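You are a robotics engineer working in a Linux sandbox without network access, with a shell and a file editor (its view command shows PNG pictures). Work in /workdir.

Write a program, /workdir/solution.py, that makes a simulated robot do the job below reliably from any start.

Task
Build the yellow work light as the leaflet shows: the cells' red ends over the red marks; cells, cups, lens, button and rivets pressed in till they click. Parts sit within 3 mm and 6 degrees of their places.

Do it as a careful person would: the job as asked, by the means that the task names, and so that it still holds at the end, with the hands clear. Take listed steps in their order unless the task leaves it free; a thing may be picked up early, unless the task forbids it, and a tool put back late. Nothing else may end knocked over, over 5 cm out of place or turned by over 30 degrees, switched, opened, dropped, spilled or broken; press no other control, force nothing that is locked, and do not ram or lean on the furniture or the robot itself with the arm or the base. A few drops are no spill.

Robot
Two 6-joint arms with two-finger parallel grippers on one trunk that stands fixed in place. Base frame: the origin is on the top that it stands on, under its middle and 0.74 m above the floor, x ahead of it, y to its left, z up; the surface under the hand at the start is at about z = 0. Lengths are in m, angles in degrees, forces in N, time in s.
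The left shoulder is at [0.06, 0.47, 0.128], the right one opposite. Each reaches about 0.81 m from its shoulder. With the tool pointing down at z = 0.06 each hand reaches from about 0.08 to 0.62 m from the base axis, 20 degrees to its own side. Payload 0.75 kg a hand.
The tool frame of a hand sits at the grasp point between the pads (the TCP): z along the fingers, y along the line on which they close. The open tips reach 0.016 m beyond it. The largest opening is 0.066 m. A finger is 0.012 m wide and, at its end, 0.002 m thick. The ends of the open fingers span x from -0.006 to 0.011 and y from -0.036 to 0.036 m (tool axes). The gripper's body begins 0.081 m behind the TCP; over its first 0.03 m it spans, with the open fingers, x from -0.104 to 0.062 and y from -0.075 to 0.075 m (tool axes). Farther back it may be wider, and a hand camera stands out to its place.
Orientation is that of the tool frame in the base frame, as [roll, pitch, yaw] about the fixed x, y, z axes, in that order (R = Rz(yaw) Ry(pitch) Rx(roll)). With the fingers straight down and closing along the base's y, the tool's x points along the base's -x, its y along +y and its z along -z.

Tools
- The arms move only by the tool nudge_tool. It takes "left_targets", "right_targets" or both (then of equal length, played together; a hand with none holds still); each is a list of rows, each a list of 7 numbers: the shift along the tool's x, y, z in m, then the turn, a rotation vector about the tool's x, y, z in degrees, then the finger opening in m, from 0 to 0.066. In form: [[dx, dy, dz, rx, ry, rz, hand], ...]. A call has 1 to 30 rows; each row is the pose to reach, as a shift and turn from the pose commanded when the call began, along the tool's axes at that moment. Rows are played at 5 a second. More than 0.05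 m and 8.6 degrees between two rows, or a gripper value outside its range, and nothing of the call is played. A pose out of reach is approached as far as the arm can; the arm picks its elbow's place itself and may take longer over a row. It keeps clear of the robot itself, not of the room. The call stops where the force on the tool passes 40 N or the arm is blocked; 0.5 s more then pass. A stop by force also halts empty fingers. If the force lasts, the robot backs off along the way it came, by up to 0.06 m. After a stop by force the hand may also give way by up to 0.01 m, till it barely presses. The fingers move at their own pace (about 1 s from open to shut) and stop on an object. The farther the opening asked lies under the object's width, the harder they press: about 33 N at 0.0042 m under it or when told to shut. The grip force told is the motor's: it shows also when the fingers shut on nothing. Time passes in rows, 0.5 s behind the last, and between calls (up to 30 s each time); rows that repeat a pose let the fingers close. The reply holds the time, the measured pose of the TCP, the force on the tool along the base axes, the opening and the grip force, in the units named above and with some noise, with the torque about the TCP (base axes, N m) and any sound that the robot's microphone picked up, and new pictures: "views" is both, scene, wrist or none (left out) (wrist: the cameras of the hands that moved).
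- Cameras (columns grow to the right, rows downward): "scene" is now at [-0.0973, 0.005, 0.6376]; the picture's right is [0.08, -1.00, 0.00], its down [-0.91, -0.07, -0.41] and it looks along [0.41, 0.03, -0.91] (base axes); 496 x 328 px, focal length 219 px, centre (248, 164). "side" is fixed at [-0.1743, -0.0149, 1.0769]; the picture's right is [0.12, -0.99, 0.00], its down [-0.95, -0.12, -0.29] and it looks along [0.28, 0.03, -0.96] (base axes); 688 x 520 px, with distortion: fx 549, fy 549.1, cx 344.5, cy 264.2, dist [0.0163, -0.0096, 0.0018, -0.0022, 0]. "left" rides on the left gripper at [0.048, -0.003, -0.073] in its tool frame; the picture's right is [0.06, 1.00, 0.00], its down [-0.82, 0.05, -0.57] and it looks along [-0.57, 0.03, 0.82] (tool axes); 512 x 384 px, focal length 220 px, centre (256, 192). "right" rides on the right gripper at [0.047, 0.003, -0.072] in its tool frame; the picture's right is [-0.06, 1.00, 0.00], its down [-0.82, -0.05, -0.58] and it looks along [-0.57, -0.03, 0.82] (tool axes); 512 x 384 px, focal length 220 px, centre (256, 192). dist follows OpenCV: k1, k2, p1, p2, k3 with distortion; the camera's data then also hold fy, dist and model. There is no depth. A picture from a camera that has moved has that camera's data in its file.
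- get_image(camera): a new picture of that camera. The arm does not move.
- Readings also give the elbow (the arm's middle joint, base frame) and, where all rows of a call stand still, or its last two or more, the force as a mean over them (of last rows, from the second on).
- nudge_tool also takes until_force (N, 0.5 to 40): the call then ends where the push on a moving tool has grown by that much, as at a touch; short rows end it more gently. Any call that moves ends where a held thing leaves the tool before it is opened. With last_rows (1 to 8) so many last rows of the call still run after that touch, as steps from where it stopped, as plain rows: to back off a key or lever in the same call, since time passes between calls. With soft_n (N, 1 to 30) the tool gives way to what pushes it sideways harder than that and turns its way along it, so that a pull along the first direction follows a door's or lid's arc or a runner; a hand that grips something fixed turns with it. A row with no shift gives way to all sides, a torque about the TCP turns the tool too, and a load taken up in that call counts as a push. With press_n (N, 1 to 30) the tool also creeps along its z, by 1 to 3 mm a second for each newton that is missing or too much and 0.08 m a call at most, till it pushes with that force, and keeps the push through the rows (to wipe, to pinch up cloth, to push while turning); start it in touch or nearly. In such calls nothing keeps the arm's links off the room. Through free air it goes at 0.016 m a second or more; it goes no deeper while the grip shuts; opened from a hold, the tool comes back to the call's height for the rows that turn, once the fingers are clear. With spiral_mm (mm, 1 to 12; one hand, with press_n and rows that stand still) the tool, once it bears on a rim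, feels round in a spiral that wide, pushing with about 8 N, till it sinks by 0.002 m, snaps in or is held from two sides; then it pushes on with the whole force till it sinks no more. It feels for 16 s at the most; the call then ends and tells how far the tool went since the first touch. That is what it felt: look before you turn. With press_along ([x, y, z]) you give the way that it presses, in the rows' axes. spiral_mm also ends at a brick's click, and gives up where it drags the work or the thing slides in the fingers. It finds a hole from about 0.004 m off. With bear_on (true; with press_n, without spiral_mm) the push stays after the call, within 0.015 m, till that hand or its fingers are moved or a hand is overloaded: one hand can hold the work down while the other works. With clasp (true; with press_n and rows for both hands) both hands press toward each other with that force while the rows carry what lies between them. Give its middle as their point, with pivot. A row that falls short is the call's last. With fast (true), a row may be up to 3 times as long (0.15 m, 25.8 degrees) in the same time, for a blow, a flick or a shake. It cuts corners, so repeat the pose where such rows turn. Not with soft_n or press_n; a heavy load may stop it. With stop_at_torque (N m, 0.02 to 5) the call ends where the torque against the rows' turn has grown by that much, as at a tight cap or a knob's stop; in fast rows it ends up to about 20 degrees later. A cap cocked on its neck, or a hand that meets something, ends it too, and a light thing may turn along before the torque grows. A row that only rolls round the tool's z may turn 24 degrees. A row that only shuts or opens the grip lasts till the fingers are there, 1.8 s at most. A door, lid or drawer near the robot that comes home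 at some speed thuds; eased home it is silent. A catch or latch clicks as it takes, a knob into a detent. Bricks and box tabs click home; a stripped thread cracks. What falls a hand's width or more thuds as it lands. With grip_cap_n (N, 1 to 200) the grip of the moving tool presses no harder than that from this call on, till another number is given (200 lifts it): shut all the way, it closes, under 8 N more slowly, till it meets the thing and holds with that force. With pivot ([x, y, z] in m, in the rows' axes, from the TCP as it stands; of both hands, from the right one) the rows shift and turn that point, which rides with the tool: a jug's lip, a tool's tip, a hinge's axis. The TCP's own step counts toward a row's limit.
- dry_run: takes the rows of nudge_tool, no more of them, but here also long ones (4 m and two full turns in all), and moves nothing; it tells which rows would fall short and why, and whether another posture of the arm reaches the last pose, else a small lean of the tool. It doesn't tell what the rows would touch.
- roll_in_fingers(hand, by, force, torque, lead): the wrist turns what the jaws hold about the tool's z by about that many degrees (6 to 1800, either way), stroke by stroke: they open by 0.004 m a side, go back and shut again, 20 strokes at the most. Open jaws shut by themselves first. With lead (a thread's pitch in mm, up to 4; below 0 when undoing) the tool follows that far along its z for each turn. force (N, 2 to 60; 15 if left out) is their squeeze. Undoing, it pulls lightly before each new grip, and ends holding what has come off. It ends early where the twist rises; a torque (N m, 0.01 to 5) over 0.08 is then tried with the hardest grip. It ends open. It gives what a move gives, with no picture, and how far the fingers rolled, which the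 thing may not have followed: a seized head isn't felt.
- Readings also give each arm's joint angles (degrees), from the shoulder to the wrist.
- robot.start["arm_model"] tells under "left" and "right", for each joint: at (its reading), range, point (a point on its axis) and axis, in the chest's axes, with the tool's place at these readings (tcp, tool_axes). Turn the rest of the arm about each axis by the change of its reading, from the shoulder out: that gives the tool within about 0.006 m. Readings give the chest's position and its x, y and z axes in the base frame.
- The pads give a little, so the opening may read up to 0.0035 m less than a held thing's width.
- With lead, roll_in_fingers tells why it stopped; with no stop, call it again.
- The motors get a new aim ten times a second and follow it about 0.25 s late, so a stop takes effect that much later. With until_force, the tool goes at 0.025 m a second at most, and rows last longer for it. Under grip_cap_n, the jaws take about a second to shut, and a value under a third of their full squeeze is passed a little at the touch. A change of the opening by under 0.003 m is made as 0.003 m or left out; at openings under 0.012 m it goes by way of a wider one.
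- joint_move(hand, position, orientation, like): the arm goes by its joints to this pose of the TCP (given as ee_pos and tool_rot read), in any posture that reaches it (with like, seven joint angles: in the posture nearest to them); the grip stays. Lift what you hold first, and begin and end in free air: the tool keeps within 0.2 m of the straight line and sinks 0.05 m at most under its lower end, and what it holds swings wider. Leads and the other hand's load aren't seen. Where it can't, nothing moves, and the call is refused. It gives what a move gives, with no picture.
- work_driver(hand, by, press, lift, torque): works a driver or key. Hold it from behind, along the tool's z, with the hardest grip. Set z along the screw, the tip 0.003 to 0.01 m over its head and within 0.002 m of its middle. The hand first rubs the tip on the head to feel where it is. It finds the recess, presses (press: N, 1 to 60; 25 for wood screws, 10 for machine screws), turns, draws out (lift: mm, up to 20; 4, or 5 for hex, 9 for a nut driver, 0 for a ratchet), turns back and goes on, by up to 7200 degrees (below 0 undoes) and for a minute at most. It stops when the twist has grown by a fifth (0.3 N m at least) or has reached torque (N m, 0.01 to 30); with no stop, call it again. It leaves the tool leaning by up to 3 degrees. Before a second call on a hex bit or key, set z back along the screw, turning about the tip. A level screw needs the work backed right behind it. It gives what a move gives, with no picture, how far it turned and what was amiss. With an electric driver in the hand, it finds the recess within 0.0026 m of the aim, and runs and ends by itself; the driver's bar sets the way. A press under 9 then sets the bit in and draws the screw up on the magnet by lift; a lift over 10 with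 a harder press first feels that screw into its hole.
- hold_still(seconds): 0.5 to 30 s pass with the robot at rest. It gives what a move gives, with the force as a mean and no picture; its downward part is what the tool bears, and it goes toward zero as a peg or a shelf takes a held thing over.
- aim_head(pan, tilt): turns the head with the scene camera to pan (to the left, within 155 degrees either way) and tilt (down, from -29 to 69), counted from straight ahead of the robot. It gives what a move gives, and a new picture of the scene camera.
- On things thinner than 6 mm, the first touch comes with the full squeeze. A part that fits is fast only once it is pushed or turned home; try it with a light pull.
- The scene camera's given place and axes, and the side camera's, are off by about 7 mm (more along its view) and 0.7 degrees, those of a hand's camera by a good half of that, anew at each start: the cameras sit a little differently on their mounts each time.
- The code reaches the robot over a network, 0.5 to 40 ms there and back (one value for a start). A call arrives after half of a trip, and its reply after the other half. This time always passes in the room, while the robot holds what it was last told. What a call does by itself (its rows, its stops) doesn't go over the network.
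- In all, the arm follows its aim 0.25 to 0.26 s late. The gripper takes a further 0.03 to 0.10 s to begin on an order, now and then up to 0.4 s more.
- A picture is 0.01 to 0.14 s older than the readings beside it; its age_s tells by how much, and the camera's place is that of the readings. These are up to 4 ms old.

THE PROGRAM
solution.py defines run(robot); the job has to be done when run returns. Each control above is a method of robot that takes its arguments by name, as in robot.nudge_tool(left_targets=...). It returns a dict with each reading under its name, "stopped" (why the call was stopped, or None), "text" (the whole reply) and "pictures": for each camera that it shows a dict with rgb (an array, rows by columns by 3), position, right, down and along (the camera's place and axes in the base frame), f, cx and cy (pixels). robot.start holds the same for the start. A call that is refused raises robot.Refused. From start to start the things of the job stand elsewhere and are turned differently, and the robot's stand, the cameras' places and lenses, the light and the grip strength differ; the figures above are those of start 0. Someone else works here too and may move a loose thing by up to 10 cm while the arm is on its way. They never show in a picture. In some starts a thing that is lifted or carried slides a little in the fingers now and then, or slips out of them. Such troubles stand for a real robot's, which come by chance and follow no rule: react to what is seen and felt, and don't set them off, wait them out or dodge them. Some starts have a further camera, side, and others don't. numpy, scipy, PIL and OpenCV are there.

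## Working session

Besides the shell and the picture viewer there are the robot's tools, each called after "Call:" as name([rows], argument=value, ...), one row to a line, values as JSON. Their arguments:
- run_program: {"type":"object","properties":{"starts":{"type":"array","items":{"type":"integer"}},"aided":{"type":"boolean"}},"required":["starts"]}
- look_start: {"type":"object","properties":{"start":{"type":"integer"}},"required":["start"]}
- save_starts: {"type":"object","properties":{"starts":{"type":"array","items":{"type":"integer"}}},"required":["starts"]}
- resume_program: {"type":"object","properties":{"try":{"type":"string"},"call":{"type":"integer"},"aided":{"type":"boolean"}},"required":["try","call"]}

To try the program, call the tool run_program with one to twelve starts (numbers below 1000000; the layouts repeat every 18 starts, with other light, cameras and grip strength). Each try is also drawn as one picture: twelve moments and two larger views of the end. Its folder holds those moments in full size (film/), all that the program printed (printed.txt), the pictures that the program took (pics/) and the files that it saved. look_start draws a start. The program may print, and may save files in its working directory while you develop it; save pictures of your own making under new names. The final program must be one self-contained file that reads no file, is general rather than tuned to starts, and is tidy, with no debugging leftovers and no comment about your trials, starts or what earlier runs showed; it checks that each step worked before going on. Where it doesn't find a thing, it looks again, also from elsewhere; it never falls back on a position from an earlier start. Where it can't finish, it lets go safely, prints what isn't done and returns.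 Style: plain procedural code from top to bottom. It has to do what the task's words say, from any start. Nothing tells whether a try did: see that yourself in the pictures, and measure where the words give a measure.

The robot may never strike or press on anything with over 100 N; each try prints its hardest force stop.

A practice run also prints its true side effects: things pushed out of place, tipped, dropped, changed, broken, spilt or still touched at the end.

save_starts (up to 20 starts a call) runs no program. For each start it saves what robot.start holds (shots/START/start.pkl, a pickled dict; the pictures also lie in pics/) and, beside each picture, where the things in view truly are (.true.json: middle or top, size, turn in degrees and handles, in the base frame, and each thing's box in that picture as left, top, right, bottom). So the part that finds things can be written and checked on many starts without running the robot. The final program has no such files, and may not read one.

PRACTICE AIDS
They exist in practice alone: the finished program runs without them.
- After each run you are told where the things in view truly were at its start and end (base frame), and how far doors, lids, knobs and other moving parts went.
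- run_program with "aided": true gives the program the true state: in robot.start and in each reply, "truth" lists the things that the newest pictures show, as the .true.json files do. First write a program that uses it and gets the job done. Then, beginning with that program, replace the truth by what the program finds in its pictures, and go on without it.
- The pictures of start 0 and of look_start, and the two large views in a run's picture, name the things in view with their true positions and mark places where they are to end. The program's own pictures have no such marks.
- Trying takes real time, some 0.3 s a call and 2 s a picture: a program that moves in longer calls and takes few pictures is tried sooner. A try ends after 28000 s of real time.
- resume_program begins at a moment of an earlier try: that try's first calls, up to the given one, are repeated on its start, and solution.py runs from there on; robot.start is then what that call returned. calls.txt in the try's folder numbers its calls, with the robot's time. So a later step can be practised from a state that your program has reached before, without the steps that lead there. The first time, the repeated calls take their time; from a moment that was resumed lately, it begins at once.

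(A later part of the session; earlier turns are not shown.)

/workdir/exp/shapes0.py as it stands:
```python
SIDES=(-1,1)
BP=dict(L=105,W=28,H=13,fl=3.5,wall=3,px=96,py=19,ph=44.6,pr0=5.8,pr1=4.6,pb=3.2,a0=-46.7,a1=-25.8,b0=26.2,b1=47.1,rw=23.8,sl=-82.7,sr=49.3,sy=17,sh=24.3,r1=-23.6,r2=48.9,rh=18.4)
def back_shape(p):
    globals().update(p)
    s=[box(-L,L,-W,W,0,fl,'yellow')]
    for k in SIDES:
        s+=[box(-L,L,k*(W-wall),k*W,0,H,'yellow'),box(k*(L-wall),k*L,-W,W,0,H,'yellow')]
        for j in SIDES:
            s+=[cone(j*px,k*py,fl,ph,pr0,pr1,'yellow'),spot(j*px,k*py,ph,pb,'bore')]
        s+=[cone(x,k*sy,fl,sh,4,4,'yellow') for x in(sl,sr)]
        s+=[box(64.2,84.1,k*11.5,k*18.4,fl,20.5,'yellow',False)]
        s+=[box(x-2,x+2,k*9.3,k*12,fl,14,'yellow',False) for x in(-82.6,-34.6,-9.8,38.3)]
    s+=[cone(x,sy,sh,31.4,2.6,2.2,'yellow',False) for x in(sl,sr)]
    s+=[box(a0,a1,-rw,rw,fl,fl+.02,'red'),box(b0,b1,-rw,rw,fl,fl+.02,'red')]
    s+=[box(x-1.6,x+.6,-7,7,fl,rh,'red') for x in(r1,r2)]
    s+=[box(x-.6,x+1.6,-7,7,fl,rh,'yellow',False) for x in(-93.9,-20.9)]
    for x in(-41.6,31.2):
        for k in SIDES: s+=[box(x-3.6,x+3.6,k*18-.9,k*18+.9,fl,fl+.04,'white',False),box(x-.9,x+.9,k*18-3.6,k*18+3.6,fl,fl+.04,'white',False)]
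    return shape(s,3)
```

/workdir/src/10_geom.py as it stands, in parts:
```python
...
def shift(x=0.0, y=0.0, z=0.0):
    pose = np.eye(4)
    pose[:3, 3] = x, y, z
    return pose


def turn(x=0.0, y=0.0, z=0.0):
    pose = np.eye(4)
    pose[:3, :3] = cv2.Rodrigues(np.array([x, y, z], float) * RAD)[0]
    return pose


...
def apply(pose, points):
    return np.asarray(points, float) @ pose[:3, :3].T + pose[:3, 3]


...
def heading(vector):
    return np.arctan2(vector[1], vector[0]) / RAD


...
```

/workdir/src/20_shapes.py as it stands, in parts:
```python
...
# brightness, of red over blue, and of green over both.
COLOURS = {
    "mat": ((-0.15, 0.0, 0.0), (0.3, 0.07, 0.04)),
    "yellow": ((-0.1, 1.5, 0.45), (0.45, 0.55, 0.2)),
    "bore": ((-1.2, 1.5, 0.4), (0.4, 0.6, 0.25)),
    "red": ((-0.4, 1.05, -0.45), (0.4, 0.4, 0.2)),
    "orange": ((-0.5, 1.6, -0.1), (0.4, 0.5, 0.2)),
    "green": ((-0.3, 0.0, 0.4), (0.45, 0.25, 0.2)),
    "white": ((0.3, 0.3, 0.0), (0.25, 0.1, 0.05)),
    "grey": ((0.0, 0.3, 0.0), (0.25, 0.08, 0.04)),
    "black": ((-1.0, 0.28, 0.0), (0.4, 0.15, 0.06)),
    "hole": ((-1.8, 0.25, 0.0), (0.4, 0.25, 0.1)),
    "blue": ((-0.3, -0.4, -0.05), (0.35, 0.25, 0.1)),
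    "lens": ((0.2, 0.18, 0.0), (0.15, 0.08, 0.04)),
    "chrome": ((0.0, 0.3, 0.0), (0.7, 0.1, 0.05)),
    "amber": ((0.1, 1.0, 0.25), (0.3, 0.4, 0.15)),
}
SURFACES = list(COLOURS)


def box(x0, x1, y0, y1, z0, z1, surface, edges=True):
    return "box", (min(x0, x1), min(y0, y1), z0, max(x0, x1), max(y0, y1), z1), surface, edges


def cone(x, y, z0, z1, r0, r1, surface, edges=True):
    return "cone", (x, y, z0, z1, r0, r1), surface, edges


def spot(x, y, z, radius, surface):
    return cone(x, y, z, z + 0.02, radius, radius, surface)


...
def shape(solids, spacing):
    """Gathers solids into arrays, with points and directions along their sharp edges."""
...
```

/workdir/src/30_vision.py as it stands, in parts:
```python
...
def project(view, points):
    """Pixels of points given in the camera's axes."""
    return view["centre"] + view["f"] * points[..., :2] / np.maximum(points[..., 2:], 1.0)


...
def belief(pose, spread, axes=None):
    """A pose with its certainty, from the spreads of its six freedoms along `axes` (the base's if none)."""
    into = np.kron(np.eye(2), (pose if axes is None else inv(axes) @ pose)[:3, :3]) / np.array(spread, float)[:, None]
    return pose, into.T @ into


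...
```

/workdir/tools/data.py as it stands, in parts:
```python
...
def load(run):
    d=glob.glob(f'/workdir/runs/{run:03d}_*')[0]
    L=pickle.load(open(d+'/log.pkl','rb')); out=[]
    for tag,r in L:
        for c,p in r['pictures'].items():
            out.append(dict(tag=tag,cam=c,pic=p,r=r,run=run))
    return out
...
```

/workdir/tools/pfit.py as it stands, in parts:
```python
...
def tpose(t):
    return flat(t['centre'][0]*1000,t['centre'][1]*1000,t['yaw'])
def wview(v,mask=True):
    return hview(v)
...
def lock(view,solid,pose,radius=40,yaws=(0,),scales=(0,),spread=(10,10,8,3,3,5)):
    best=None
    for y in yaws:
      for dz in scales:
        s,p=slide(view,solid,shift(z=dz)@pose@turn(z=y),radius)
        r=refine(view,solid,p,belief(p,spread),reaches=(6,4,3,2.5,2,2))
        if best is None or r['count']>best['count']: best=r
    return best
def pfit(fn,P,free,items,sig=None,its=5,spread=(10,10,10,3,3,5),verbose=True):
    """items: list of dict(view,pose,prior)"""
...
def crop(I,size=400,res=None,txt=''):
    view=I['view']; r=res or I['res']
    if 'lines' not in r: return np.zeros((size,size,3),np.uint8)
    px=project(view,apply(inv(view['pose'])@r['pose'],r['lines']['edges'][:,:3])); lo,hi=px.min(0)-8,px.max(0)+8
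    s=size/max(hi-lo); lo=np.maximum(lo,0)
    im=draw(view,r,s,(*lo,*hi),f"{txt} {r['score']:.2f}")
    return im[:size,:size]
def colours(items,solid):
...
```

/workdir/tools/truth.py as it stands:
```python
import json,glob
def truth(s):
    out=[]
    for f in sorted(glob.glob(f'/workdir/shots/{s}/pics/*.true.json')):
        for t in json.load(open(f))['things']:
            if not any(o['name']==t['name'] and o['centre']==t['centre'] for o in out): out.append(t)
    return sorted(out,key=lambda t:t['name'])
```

View /workdir/v/a.png

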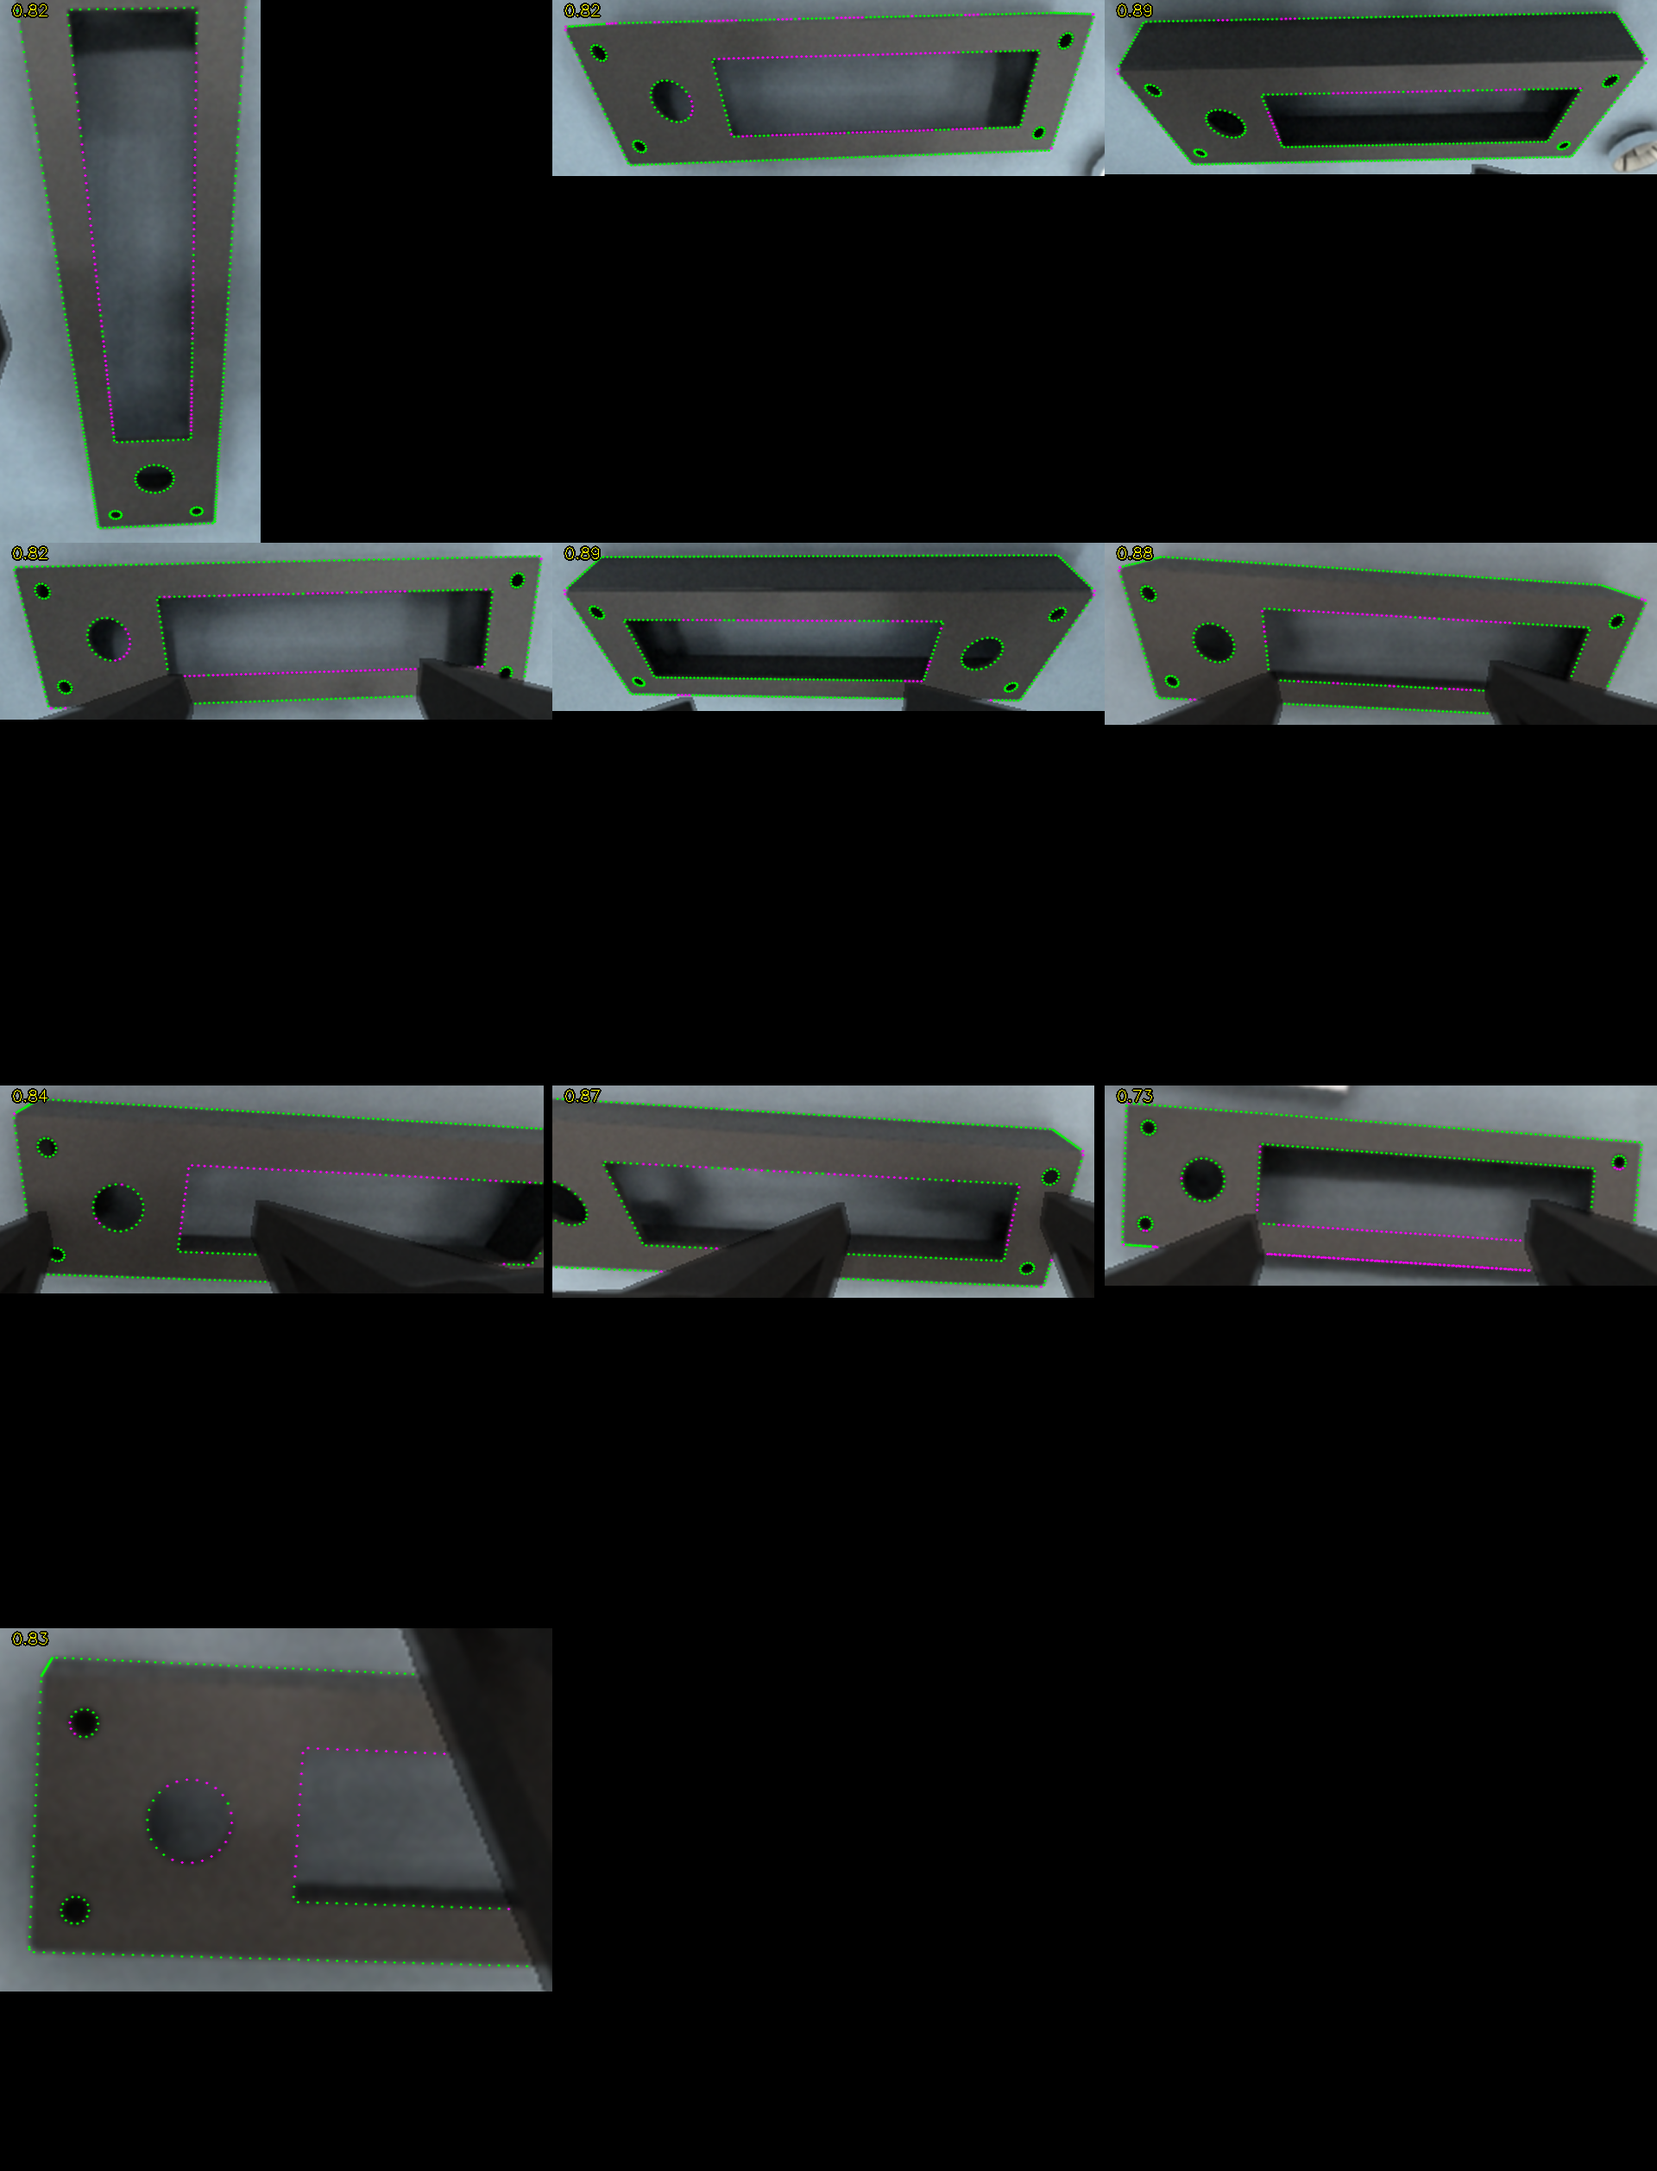

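```bash
cd /workdir; cat >> tools/pfit.py <<'E'
from types import SimpleNamespace as N
def pack(ims,out,width=1600):
    ims=[np.rot90(i) if i.shape[0]>1.3*i.shape[1] else i for i in ims]; x=y=h=0; M=np.zeros((4000,width,3),np.uint8)
    for i in ims:
        if x+i.shape[1]>width: x=0; y+=h; h=0
        M[y:y+i.shape[0],x:x+i.shape[1]]=i[:,:width]; x+=i.shape[1]; h=max(h,i.shape[0])
    cv2.imwrite(out,M[:y+h])
def gather(fn,P,name,sets,near=None,post=np.eye(4),yaws=(-3,0,3),radius=40,spread=(20,20,20,5,5,5)):
    items=[]
    for run,ids,st in sets:
        V=load(run)
        for i in ids:
            view=wview(V[i]); best=None
            for t in [t for t in truth(st) if name in t['name']]:
                p=apply(inv(view['pose']),np.array(t['centre'])*1000); px=project(view,p)
                if p[2]<30 or not(0<px[0]<512 and 0<px[1]<384): continue
                r=lock(view,fn(P),tpose(t)@post,radius,yaws,(-8,0,8))
                if best is None or r['count']>best['count']: best=r
            if best: items.append(dict(view=view,pose=best['pose'],prior=belief(best['pose'],spread),res=best))
    return items
E
cat > exp/f_strip.py <<'E'
import sys; sys.path.insert(0,'/workdir/tools')
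from pfit import *
SP=dict(L=72,W=24,T=4,hx=66,hy=17,hr=3.2,b=55,y0=17,y1=22,d=34,x0=0,ly=0,lr=5,lh=11,ar=2.6,ah=12)
def strip(p):
    p=N(**p)
    s=[box(-p.L,p.L,-p.W,p.W,0,p.T,'white'),box(-p.b,p.b,p.y0,p.y1,p.T,p.T+.02,'blue')]+[spot(j*p.hx,p.hy,p.T,p.hr,'black') for j in(-1,1)]
    for k in(-1.5,-.5,.5,1.5): s+=[cone(p.x0+k*p.d,p.ly,p.T,p.lh,p.lr,p.lr,'white'),cone(p.x0+k*p.d,p.ly,p.lh,p.ah,p.ar,p.ar,'amber')]
    return shape(s,2)
items=gather(strip,SP,'strip',[(3,(30,31,32,33,34,35),0)])
P=pfit(strip,SP,'W T hx hy hr b y0 y1 d x0 ly ar ah'.split(),items,its=7)
colours(items,strip(P))
ims=[crop(I,780) for I in items[1:3]]+[crop(I,520) for I in items[:1]+items[3:]]
KP=dict(L=14,W=20,T=2,hy=15,hr=2.8,cx=7.5,cy=7.5,ch=18,sr=3,sh=24,t0=8,t1=11,tw=6,th=3)
def switch(p):
    p=N(**p)
    s=[box(-p.L,p.L,-p.W,p.W,0,p.T,'green'),box(-p.cx,p.cx,-p.cy,p.cy,p.T,p.ch,'black'),cone(0,0,p.ch,p.sh,p.sr,p.sr,'white')]+[spot(0,k*p.hy,p.T,p.hr,'mat') for k in(-1,1)]
    s+=[box(k*p.t0,k*p.t1,-p.tw,p.tw,p.T,p.th,'grey') for k in(-1,1)]
    return shape(s,1.2)
items=gather(switch,KP,'switch',[(5,(33,34,35,36),14)])
P=pfit(switch,KP,'L T hy hr cx cy ch sr sh t1 tw th'.split(),items,its=7)
colours(items,switch(P))
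ims+=[crop(I,390) for I in items]
pack(ims,'v/a.png')
E
python exp/f_strip.py
```

```text
0 score,rms [0.54 0.68] maxstep 1.94
1 score,rms [0.78 0.39] maxstep 0.97
2 score,rms [0.86 0.28] maxstep 2.27
3 score,rms [0.73 0.27] maxstep 0.56
4 score,rms [0.76 0.25] maxstep 0.6
5 score,rms [0.87 0.19] maxstep 1.5
6 score,rms [0.76 0.2 ] maxstep 1.14
W=23.91±0.03, T=1.54±0.17, hx=65.94±0.05, hy=17.18±0.05, hr=2.87±0.02, b=55.85±0.11, y0=19.20±0.04, y1=22.96±0.05, d=33.81±0.09, x0=-0.14±0.11, ly=-0.10±0.11, ar=2.58±0.05, ah=10.86±0.46
white    n= 1889 med [ 0.24  0.18 -0.02] p10 [-0.03  0.07 -0.03] p90 [ 0.37  0.24 -0.01]
mat      n=  862 med [-0.31  0.03 -0.01] p10 [-0.62  0.01 -0.02] p90 [-0.09  0.08 -0.  ]
black    n=  154 med [-0.84  0.13 -0.01] p10 [-1.    0.06 -0.02] p90 [-0.53  0.2  -0.  ]
blue     n=  497 med [-0.31 -0.4  -0.07] p10 [-0.49 -0.54 -0.08] p90 [-0.17 -0.17 -0.06]
amber    n=  366 med [0.21 0.3  0.02] p10 [-0.03  0.22 -0.01] p90 [0.3  0.62 0.17]
0 score,rms [0.73 0.57] maxstep 0.93
1 score,rms [0.8  0.41] maxstep 0.58
2 score,rms [0.82 0.39] maxstep 0.42
3 score,rms [0.84 0.22] maxstep 0.44
4 score,rms [0.85 0.21] maxstep 0.21
5 score,rms [0.85 0.21] maxstep 0.04
6 score,rms [0.85 0.21] maxstep 0.02
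L=13.94±0.03, T=2.06±0.12, hy=15.15±0.08, hr=2.41±0.05, cx=7.90±0.04, cy=7.88±0.03, ch=17.85±0.12, sr=3.06±0.05, sh=23.08±0.15, t1=12.43±0.07, tw=4.90±0.11, th=3.95±0.23
black    n=  396 med [-1.12  0.15  0.  ] p10 [-1.63  0.03 -0.02] p90 [-0.74  0.23  0.11]
green    n=  752 med [-0.7  -0.19  0.3 ] p10 [-1.02 -0.35  0.16] p90 [-0.43 -0.04  0.4 ]
white    n=  101 med [ 0.18  0.24 -0.01] p10 [-0.36  0.22 -0.02] p90 [ 0.35  0.26 -0.  ]
grey     n=  128 med [-0.64  0.18  0.02] p10 [-1.54  0.04 -0.01] p90 [-0.16  0.23  0.12]
mat      n=  601 med [-0.27  0.    0.  ] p10 [-0.59 -0.01 -0.  ] p90 [0.   0.02 0.02]
```

View /workdir/v/a.png

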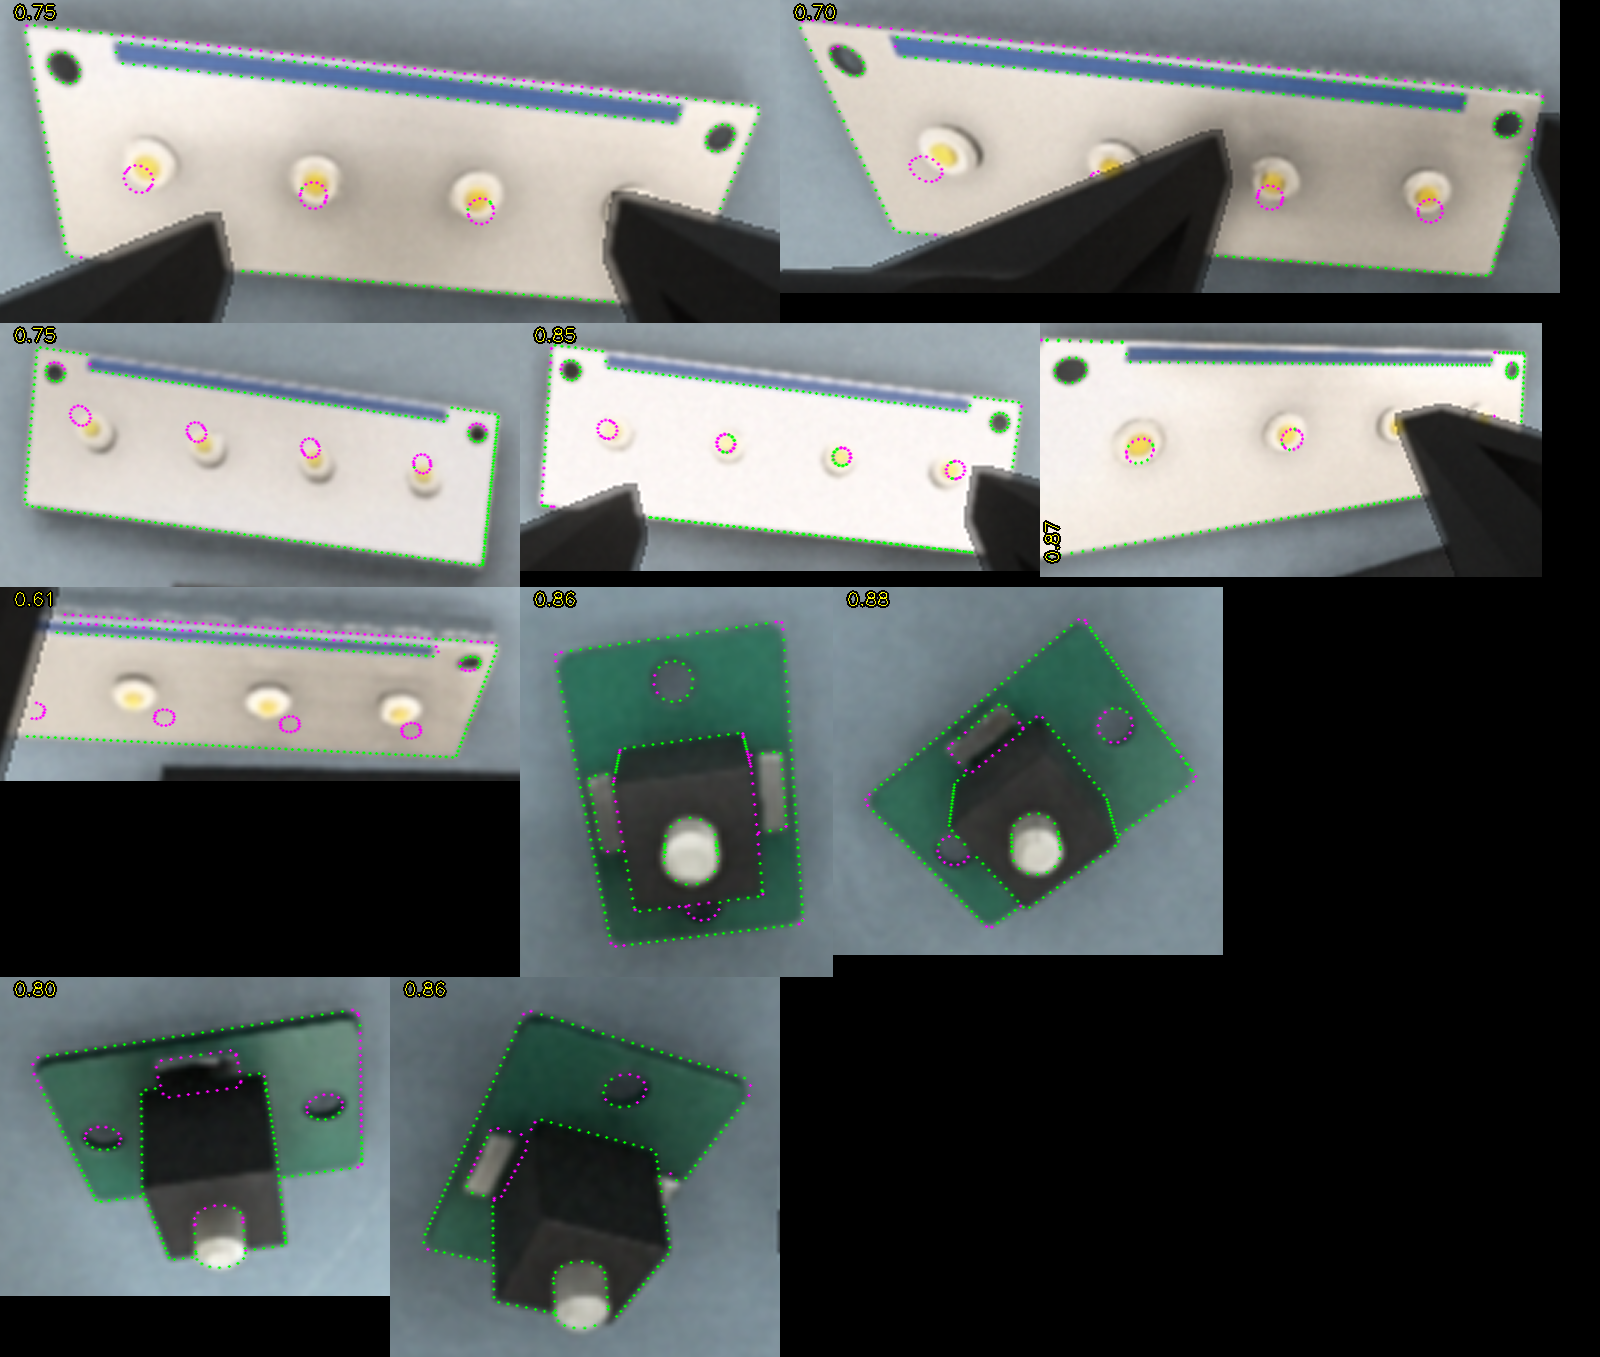

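```bash
cd /workdir; python - <<'E'
s=open('src/20_shapes.py').read()
a=s.index('COLOURS = {'); b=s.index('SURFACES = ')
s=s[:a]+'''COLOURS = {
    "mat": ((-0.25, 0.01, 0.0), (0.33, 0.06, 0.035)),
    "yellow": ((-0.1, 1.5, 0.45), (0.45, 0.55, 0.2)),
    "bore": ((-1.2, 1.5, 0.4), (0.4, 0.6, 0.25)),
    "red": ((-0.4, 1.05, -0.45), (0.4, 0.4, 0.2)),
    "orange": ((-0.5, 1.6, -0.1), (0.4, 0.5, 0.2)),
    "green": ((-0.3, 0.0, 0.4), (0.45, 0.25, 0.2)),
    "board": ((-0.7, -0.15, 0.3), (0.4, 0.2, 0.13)),
    "white": ((0.22, 0.22, -0.01), (0.25, 0.08, 0.04)),
    "grey": ((0.0, 0.2, 0.0), (0.25, 0.07, 0.04)),
    "black": ((-0.9, 0.18, -0.01), (0.35, 0.1, 0.05)),
    "hole": ((-1.8, 0.12, 0.0), (0.45, 0.2, 0.08)),
    "blue": ((-0.3, -0.4, -0.07), (0.3, 0.2, 0.06)),
    "lens": ((0.2, 0.12, 0.0), (0.15, 0.06, 0.04)),
    "chrome": ((0.0, 0.2, 0.0), (0.7, 0.08, 0.04)),
    "amber": ((0.1, 0.7, 0.18), (0.25, 0.25, 0.1)),
}
'''+s[b:]
open('src/20_shapes.py','w').write(s)
E
cat > exp/f2.py <<'E'
import sys; sys.path.insert(0,'/workdir/tools')
from pfit import *
ims=[]
SP=dict(L=72,W=24,T=8,t=1.5,hx=66,hy=17,hr=2.9,b=56,y0=19,y1=23,d=34,x0=0,ly=0,ar=2.6,ah=12.5)
def strip(p):
    p=N(**p)
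    s=[box(-p.L,p.L,-p.W,p.W,p.T-p.t,p.T,'white'),box(-p.b,p.b,p.y0,p.y1,p.T,p.T+.02,'blue')]+[spot(j*p.hx,p.hy,p.T,p.hr,'black') for j in(-1,1)]
    for k in(-1.5,-.5,.5,1.5): s+=[cone(p.x0+k*p.d,p.ly,p.T,p.ah-.05,5,5,'white',False),spot(p.x0+k*p.d,p.ly,p.ah,p.ar,'amber')]
    return shape(s,2)
items=gather(strip,SP,'strip',[(3,(30,31,32,33,34,35),0)])
P=pfit(strip,SP,'W t hx hy hr b y0 y1 d x0 ly ar ah'.split(),items,its=7,verbose=False); colours(items,strip(P))
ims+=[crop(I,800) for I in (items[2],items[5])]
LP=dict(L=71,W=18,z0=8,H=11,l=68.5,w=15.5)
def lens(p):
    p=N(**p); return shape([box(-p.L,p.L,-p.W,p.W,p.z0,p.H,'lens'),box(-p.l,p.l,-p.w,p.w,0,p.z0,'lens')],2)
items=gather(lens,LP,'lens',[(5,range(37,42),14),(3,(13,14),0)])
P=pfit(lens,LP,'W z0 l w'.split(),items,its=7,verbose=False); colours(items,lens(P))
ims+=[crop(I,800) for I in (items[2],items[4])]
RP=dict(sl=13,sr=2.5,H=23,R=6,c=1.5,tr=1.2)
def rivet(p):
    p=N(**p); return shape([cone(0,0,0,p.c,p.tr,p.sr,'white'),cone(0,0,p.c,p.sl,p.sr,p.sr,'white'),cone(0,0,p.sl,p.H,p.R,p.R,'white')],1)
items=[]; V=load(3)
for i in(23,11,16,14):
    view=wview(V[i])
    for t in [t for t in truth(0) if 'rivet' in t['name']]:
        c=np.array(t['centre'])*1000; p=apply(inv(view['pose']),c); px=project(view,p)
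        if p[2]<30 or p[2]>170 or not(150<px[0]<400 and 0<px[1]<160): continue
        rs=[lock(view,rivet(RP),shift(*c)@turn(z=y)@turn(y=90)@shift(z=-11.5),30,spread=(10,10,3,8,8,8)) for y in range(0,360,15)]; r=max(rs,key=lambda r:r['count'])
        print(i,t['yaw'],heading(r['pose'][:3,2]).round(),r['score'].round(2))
        items.append(dict(view=view,pose=r['pose'],prior=belief(r['pose'],(10,10,10,5,5,5)),res=r))
P=pfit(rivet,RP,'sl sr R c tr'.split(),items,its=7,verbose=False); colours(items,rivet(P))
ims+=[crop(I,260) for I in items[:3]]
def button(p):
    p=N(**p); return shape([cone(0,0,0,p.H,p.R0,p.R,'orange')],1.2)
UP=dict(H=18,R=8,R0=8); items=gather(button,UP,'button',[(3,(21,22,20),0),(5,(26,),14)],yaws=(0,),spread=(20,20,5,3,3,3))
P=pfit(button,UP,'H R0'.split(),items,its=7,verbose=False); colours(items,button(P))
ims+=[crop(I,260) for I in items[:2]]
CP=dict(L=65,R=9,r=11)
def cell(p):
    p=N(**p); return shape([cone(0,0,-p.L/2,p.L/2-p.r,p.R,p.R,'green'),cone(0,0,p.L/2-p.r,p.L/2,p.R,p.R,'red')],2)
items=gather(cell,CP,'cell',[(5,(26,27),14),(3,(17,),0)],post=shift(z=9)@turn(y=90),yaws=(0,),spread=(20,20,5,3,3,3))
P=pfit(cell,CP,'r'.split(),items,its=7,verbose=False); colours(items,cell(P))
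ims+=[crop(I,260) for I in items[1:2]]
pack(ims,'v/a.png')
E
python exp/f2.py
```

```text
W=24.04±0.03, t=0.82±0.18, hx=65.98±0.04, hy=17.09±0.04, hr=2.86±0.02, b=55.96±0.09, y0=19.12±0.03, y1=22.83±0.04, d=33.99±0.03, x0=-0.07±0.05, ly=-0.09±0.04, ar=2.45±0.02, ah=11.63±0.08
white    n= 1857 med [ 0.25  0.17 -0.02] p10 [-0.01  0.07 -0.03] p90 [ 0.37  0.24 -0.01]
mat      n=  902 med [-0.32  0.03 -0.01] p10 [-0.61  0.   -0.02] p90 [-0.09  0.08 -0.  ]
black    n=  154 med [-0.84  0.12 -0.01] p10 [-1.01  0.05 -0.02] p90 [-0.54  0.2  -0.  ]
blue     n=  514 med [-0.32 -0.41 -0.07] p10 [-0.5  -0.54 -0.08] p90 [-0.18 -0.18 -0.06]
amber    n=  272 med [0.09 0.78 0.23] p10 [-0.16  0.44  0.1 ] p90 [0.27 1.23 0.38]
W=18.07±0.03, z0=9.84±0.22, l=68.66±0.23, w=15.72±0.11
lens     n= 1292 med [ 0.18  0.12 -0.01] p10 [ 0.08  0.09 -0.01] p90 [ 0.24  0.14 -0.  ]
mat      n= 1278 med [-0.06  0.01 -0.  ] p10 [-0.19 -0.   -0.01] p90 [0.05 0.04 0.01]
23 -4.0 -130.0 0.82
11 -116.0 152.0 0.89
11 24.0 154.0 0.9
16 -116.0 113.0 0.87
16 24.0 114.0 0.87
14 -116.0 155.0 0.81
14 24.0 155.0 0.81
sl=13.98±0.04, sr=2.55±0.02, R=6.17±0.03, c=1.52±0.09, tr=0.07±0.12
white    n=  724 med [ 0.32  0.18 -0.01] p10 [ 0.11  0.13 -0.02] p90 [ 0.38  0.22 -0.  ]
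mat      n=  724 med [-0.26  0.04 -0.  ] p10 [-0.55  0.02 -0.01] p90 [-0.09  0.06  0.  ]
H=15.89±0.27, R0=8.27±0.15
orange   n=  188 med [-0.49  1.57  0.  ] p10 [-0.94  1.32 -0.02] p90 [-0.29  1.73  0.06]
mat      n=  188 med [-0.17  0.05 -0.02] p10 [-0.34  0.03 -0.03] p90 [-0.07  0.08 -0.01]
r=11.22±0.15
red      n=   96 med [-0.69  1.02 -0.42] p10 [-0.99  0.69 -0.46] p90 [-0.37  1.29 -0.29]
green    n=  138 med [-0.46 -0.12  0.38] p10 [-0.95 -0.16  0.23] p90 [-0.18  0.01  0.5 ]
mat      n=  152 med [-0.25  0.02  0.02] p10 [-1.35 -0.01 -0.03] p90 [0.   0.07 0.04]
```

View /workdir/v/a.png

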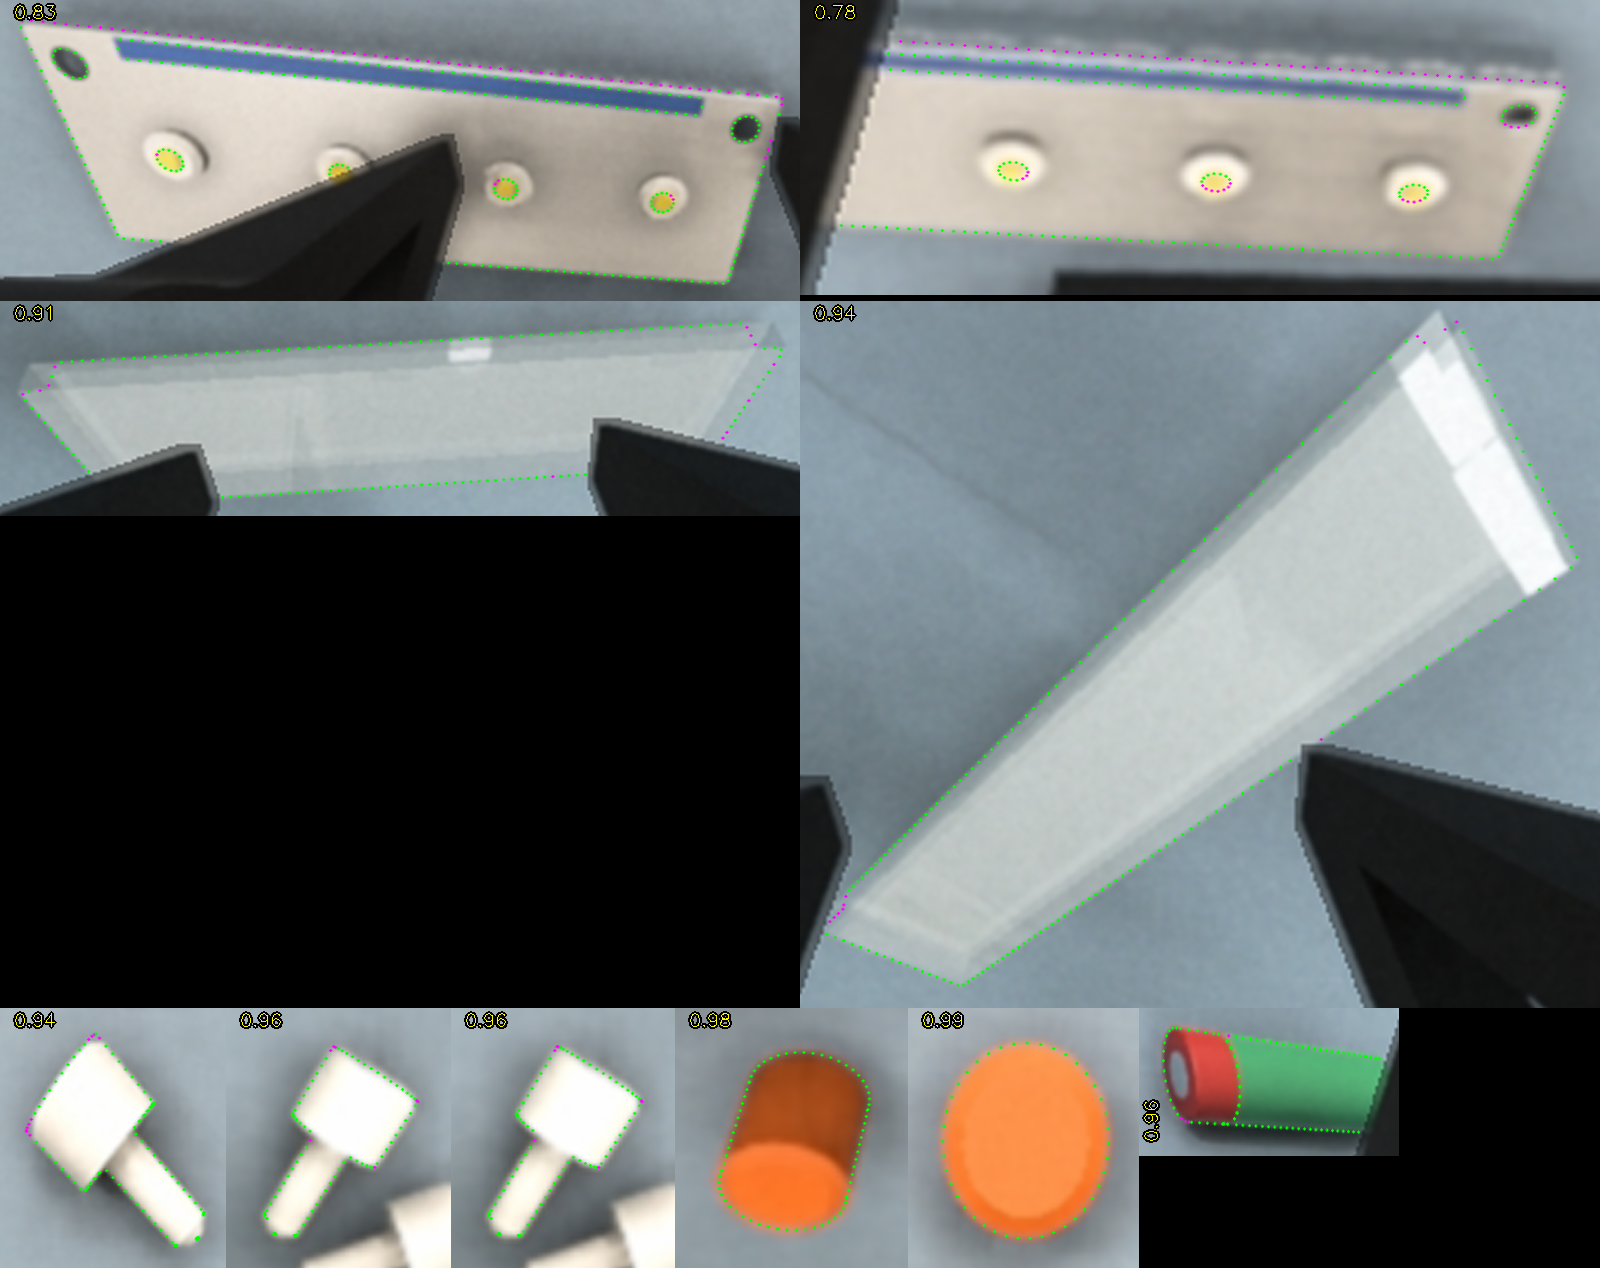

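```bash
cd /workdir; python - <<'E'
import sys; sys.path.insert(0,'/workdir/tools')
from pfit import *
W=load(5); V=load(3)
def z(v,b,s):
    im=cv2.GaussianBlur(bgr(v)[b[1]:b[3],b[0]:b[2],2].astype(np.float32),(0,0),0.6); lo,hi=np.percentile(im,[25,98]); im=np.clip((im-lo)/(hi-lo)*255,0,255).astype(np.uint8)
    return cv2.cvtColor(cv2.resize(im,None,fx=s,fy=s,interpolation=cv2.INTER_CUBIC),cv2.COLOR_GRAY2BGR)
pack([z(W[39],(90,95,410,175),5),z(V[11],(150,205,330,310),4.4),z(V[17],(355,0,512,135),3.4)],'v/a.png')
E
```

```text
(no output)
```

View /workdir/v/a.png

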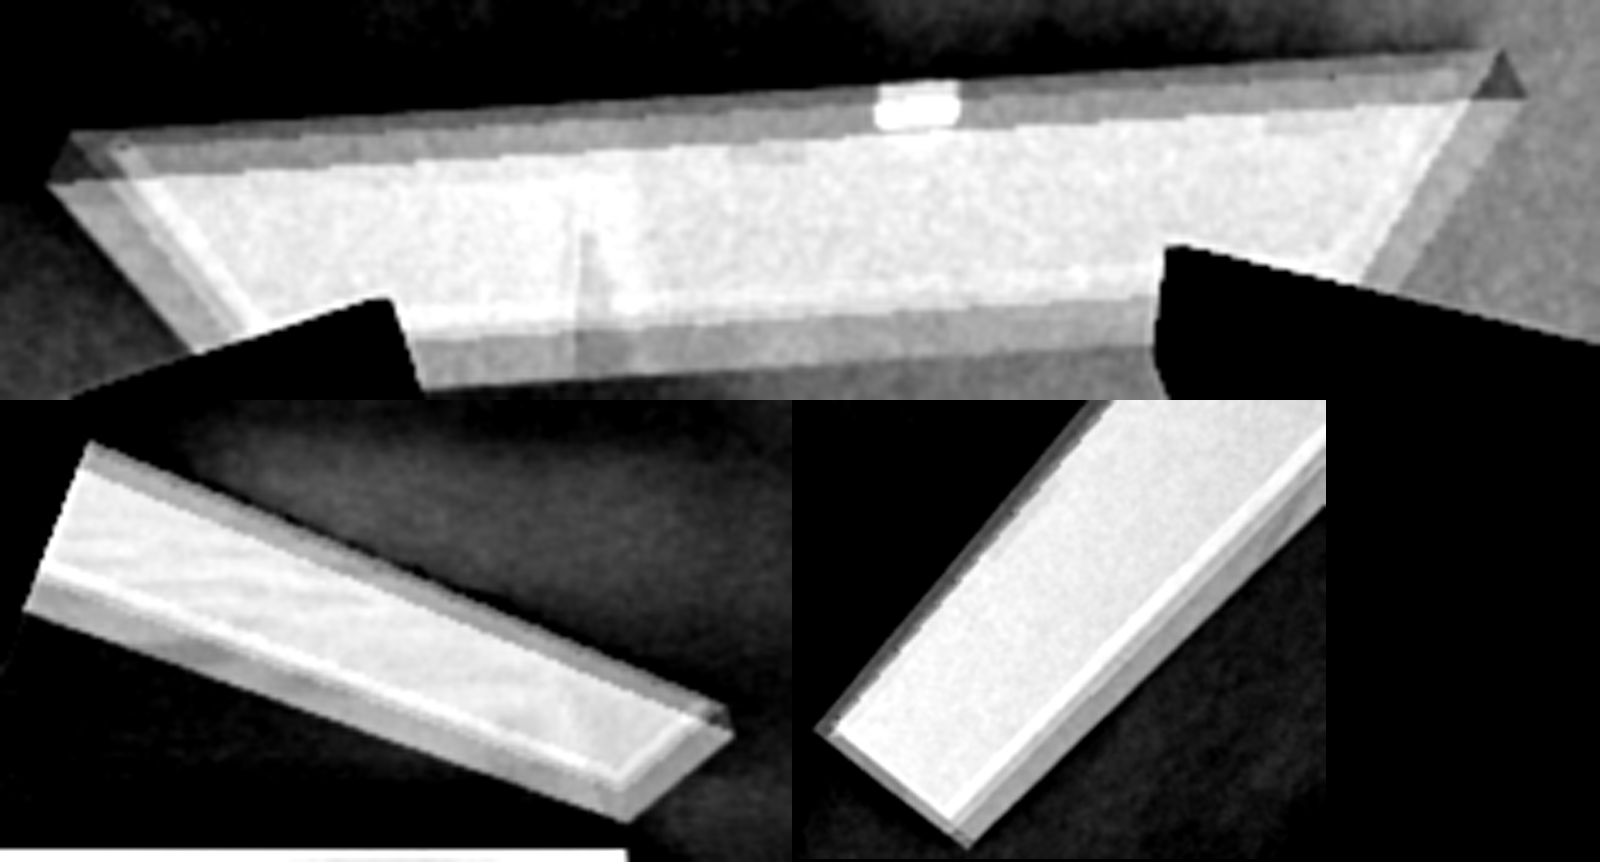

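```bash
cd /workdir; cat > exp/f3.py <<'E'
import sys; sys.path.insert(0,'/workdir/tools')
from pfit import *
ims=[]
LP=dict(L=71,W=18,z0=4,H=11,l=68.5,w=15.5)
def lens(p):
    p=N(**p); return shape([box(-p.L,p.L,-p.W,p.W,p.z0,p.H,'lens')],2)
items=gather(lens,LP,'lens',[(5,range(37,42),14),(3,(13,14),0)])
P=pfit(lens,LP,'W z0'.split(),items,its=7,verbose=False)
exec(open('exp/shapes0.py').read())
B=dict(BP,pr0=5.3,pr1=4.2,pb=2.8,sr0=4,wall=2.6)
def back(p):
    p=N(**p); s=[box(-p.L,p.L,-p.W,p.W,0,p.fl,'yellow')]
    for k in (-1,1):
        s+=[box(-p.L,p.L,k*(p.W-p.wall),k*p.W,0,p.H,'yellow'),box(k*(p.L-p.wall),k*p.L,-p.W,p.W,0,p.H,'yellow')]
        for j in (-1,1): s+=[cone(j*p.px,k*p.py,p.fl,p.ph-2,p.pr0,p.pr0,'yellow'),cone(j*p.px,k*p.py,p.ph-2,p.ph,p.pr0,p.pr1,'yellow'),spot(j*p.px,k*p.py,p.ph,p.pb,'bore')]
        s+=[cone(x,k*p.sy,p.fl,p.sh,p.sr0,p.sr0,'yellow') for x in(p.sl,p.sr)]
        s+=[box(64,84,k*11.5,k*18.5,p.fl,20.5,'yellow')]
        s+=[box(x-2,x+2,k*9.3,k*12,p.fl,14,'yellow',False) for x in(-82.6,-34.6,-9.8,38.3)]
    s+=[cone(x,p.sy,p.sh,31.4,2.5,2.5,'yellow') for x in(p.sl,p.sr)]
    s+=[box(p.a0,p.a1,-p.rw,p.rw,p.fl,p.fl+.02,'red'),box(p.b0,p.b1,-p.rw,p.rw,p.fl,p.fl+.02,'red')]
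    s+=[box(x-1.6,x+.6,-7,7,p.fl,p.rh,'red') for x in(p.r1,p.r2)]
    s+=[box(x-.6,x+1.6,-7,7,p.fl,p.rh,'yellow',False) for x in(-93.9,-20.9)]
    for x in(-41.6,31.2):
        for k in (-1,1): s+=[box(x-3.6,x+3.6,k*18-.9,k*18+.9,p.fl,p.fl+.04,'white',False),box(x-.9,x+.9,k*18-3.6,k*18+3.6,p.fl,p.fl+.04,'white',False)]
    return shape(s,2)
items=gather(back,B,'back',[(5,(5,6,7,8,9,10,12,13,15,16,17,18,19,29,30,31),14),(3,(10,12,15,17),0)],yaws=(0,))
P=pfit(back,B,'W H fl wall px py ph pr0 pr1 pb a0 a1 b0 b1 rw sl sr sy sh r1 r2 rh'.split(),items,its=5); colours(items,back(P))
ims+=[crop(I,800) for I in (items[3],items[9])]
CP=dict(R=15,R0=15,H=16)
def cup(p):
    p=N(**p); return shape([cone(0,0,0,p.H,p.R0,p.R,'chrome')],1.5)
items=gather(cup,CP,'cup',[(3,(36,35,28,33),0),(5,(37,38,25+26),14)],yaws=(0,),spread=(20,20,5,3,3,3))
P=pfit(cup,CP,'R0 H'.split(),items,its=7,verbose=False); colours(items,cup(P))
ims+=[crop(I,228) for I in items]
pack(ims,'v/a.png')
E
time python exp/f3.py
```

```text
W=17.70±0.02, z0=2.77±0.25
0 score,rms [0.86 0.4 ] maxstep 0.84
1 score,rms [0.89 0.32] maxstep 0.26
2 score,rms [0.89 0.32] maxstep 0.26
3 score,rms [0.89 0.22] maxstep 0.27
4 score,rms [0.89 0.22] maxstep 0.13
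W=28.01±0.01, H=13.70±0.08, fl=3.19±0.08, wall=2.86±0.04, px=96.09±0.03, py=19.02±0.01, ph=44.26±0.08, pr0=5.13±0.01, pr1=4.41±0.03, pb=3.09±0.01, a0=-47.07±0.02, a1=-26.06±0.03, b0=26.07±0.03, b1=47.07±0.05, rw=24.52±0.02, sl=-82.73±0.18, sr=49.20±0.04, sy=16.97±0.05, sh=24.69±0.23, r1=-22.46±0.05, r2=48.37±0.05, rh=17.98±0.10
yellow   n=10510 med [-0.15  1.15  0.29] p10 [-0.72  0.83  0.17] p90 [0.11 1.6  0.44]
red      n= 2982 med [-0.6   1.14 -0.3 ] p10 [-1.05  0.79 -0.42] p90 [-0.22  1.69 -0.08]
mat      n= 7046 med [-0.25  0.08 -0.  ] p10 [-0.52  0.04 -0.01] p90 [-0.02  0.13  0.01]
bore     n=  468 med [-1.49  2.38  0.75] p10 [-1.77  1.69  0.38] p90 [-0.61  2.54  0.85]
R0=14.47±0.10, H=15.58±0.29
chrome   n=  546 med [-0.    0.18 -0.01] p10 [-0.61 -0.   -0.02] p90 [0.28 0.24 0.  ]
mat      n=  536 med [-0.26  0.01 -0.  ] p10 [-0.55 -0.   -0.01] p90 [-0.01  0.04  0.  ]
real	0m23.289s
user	0m23.191s
sys	0m0.580s
```

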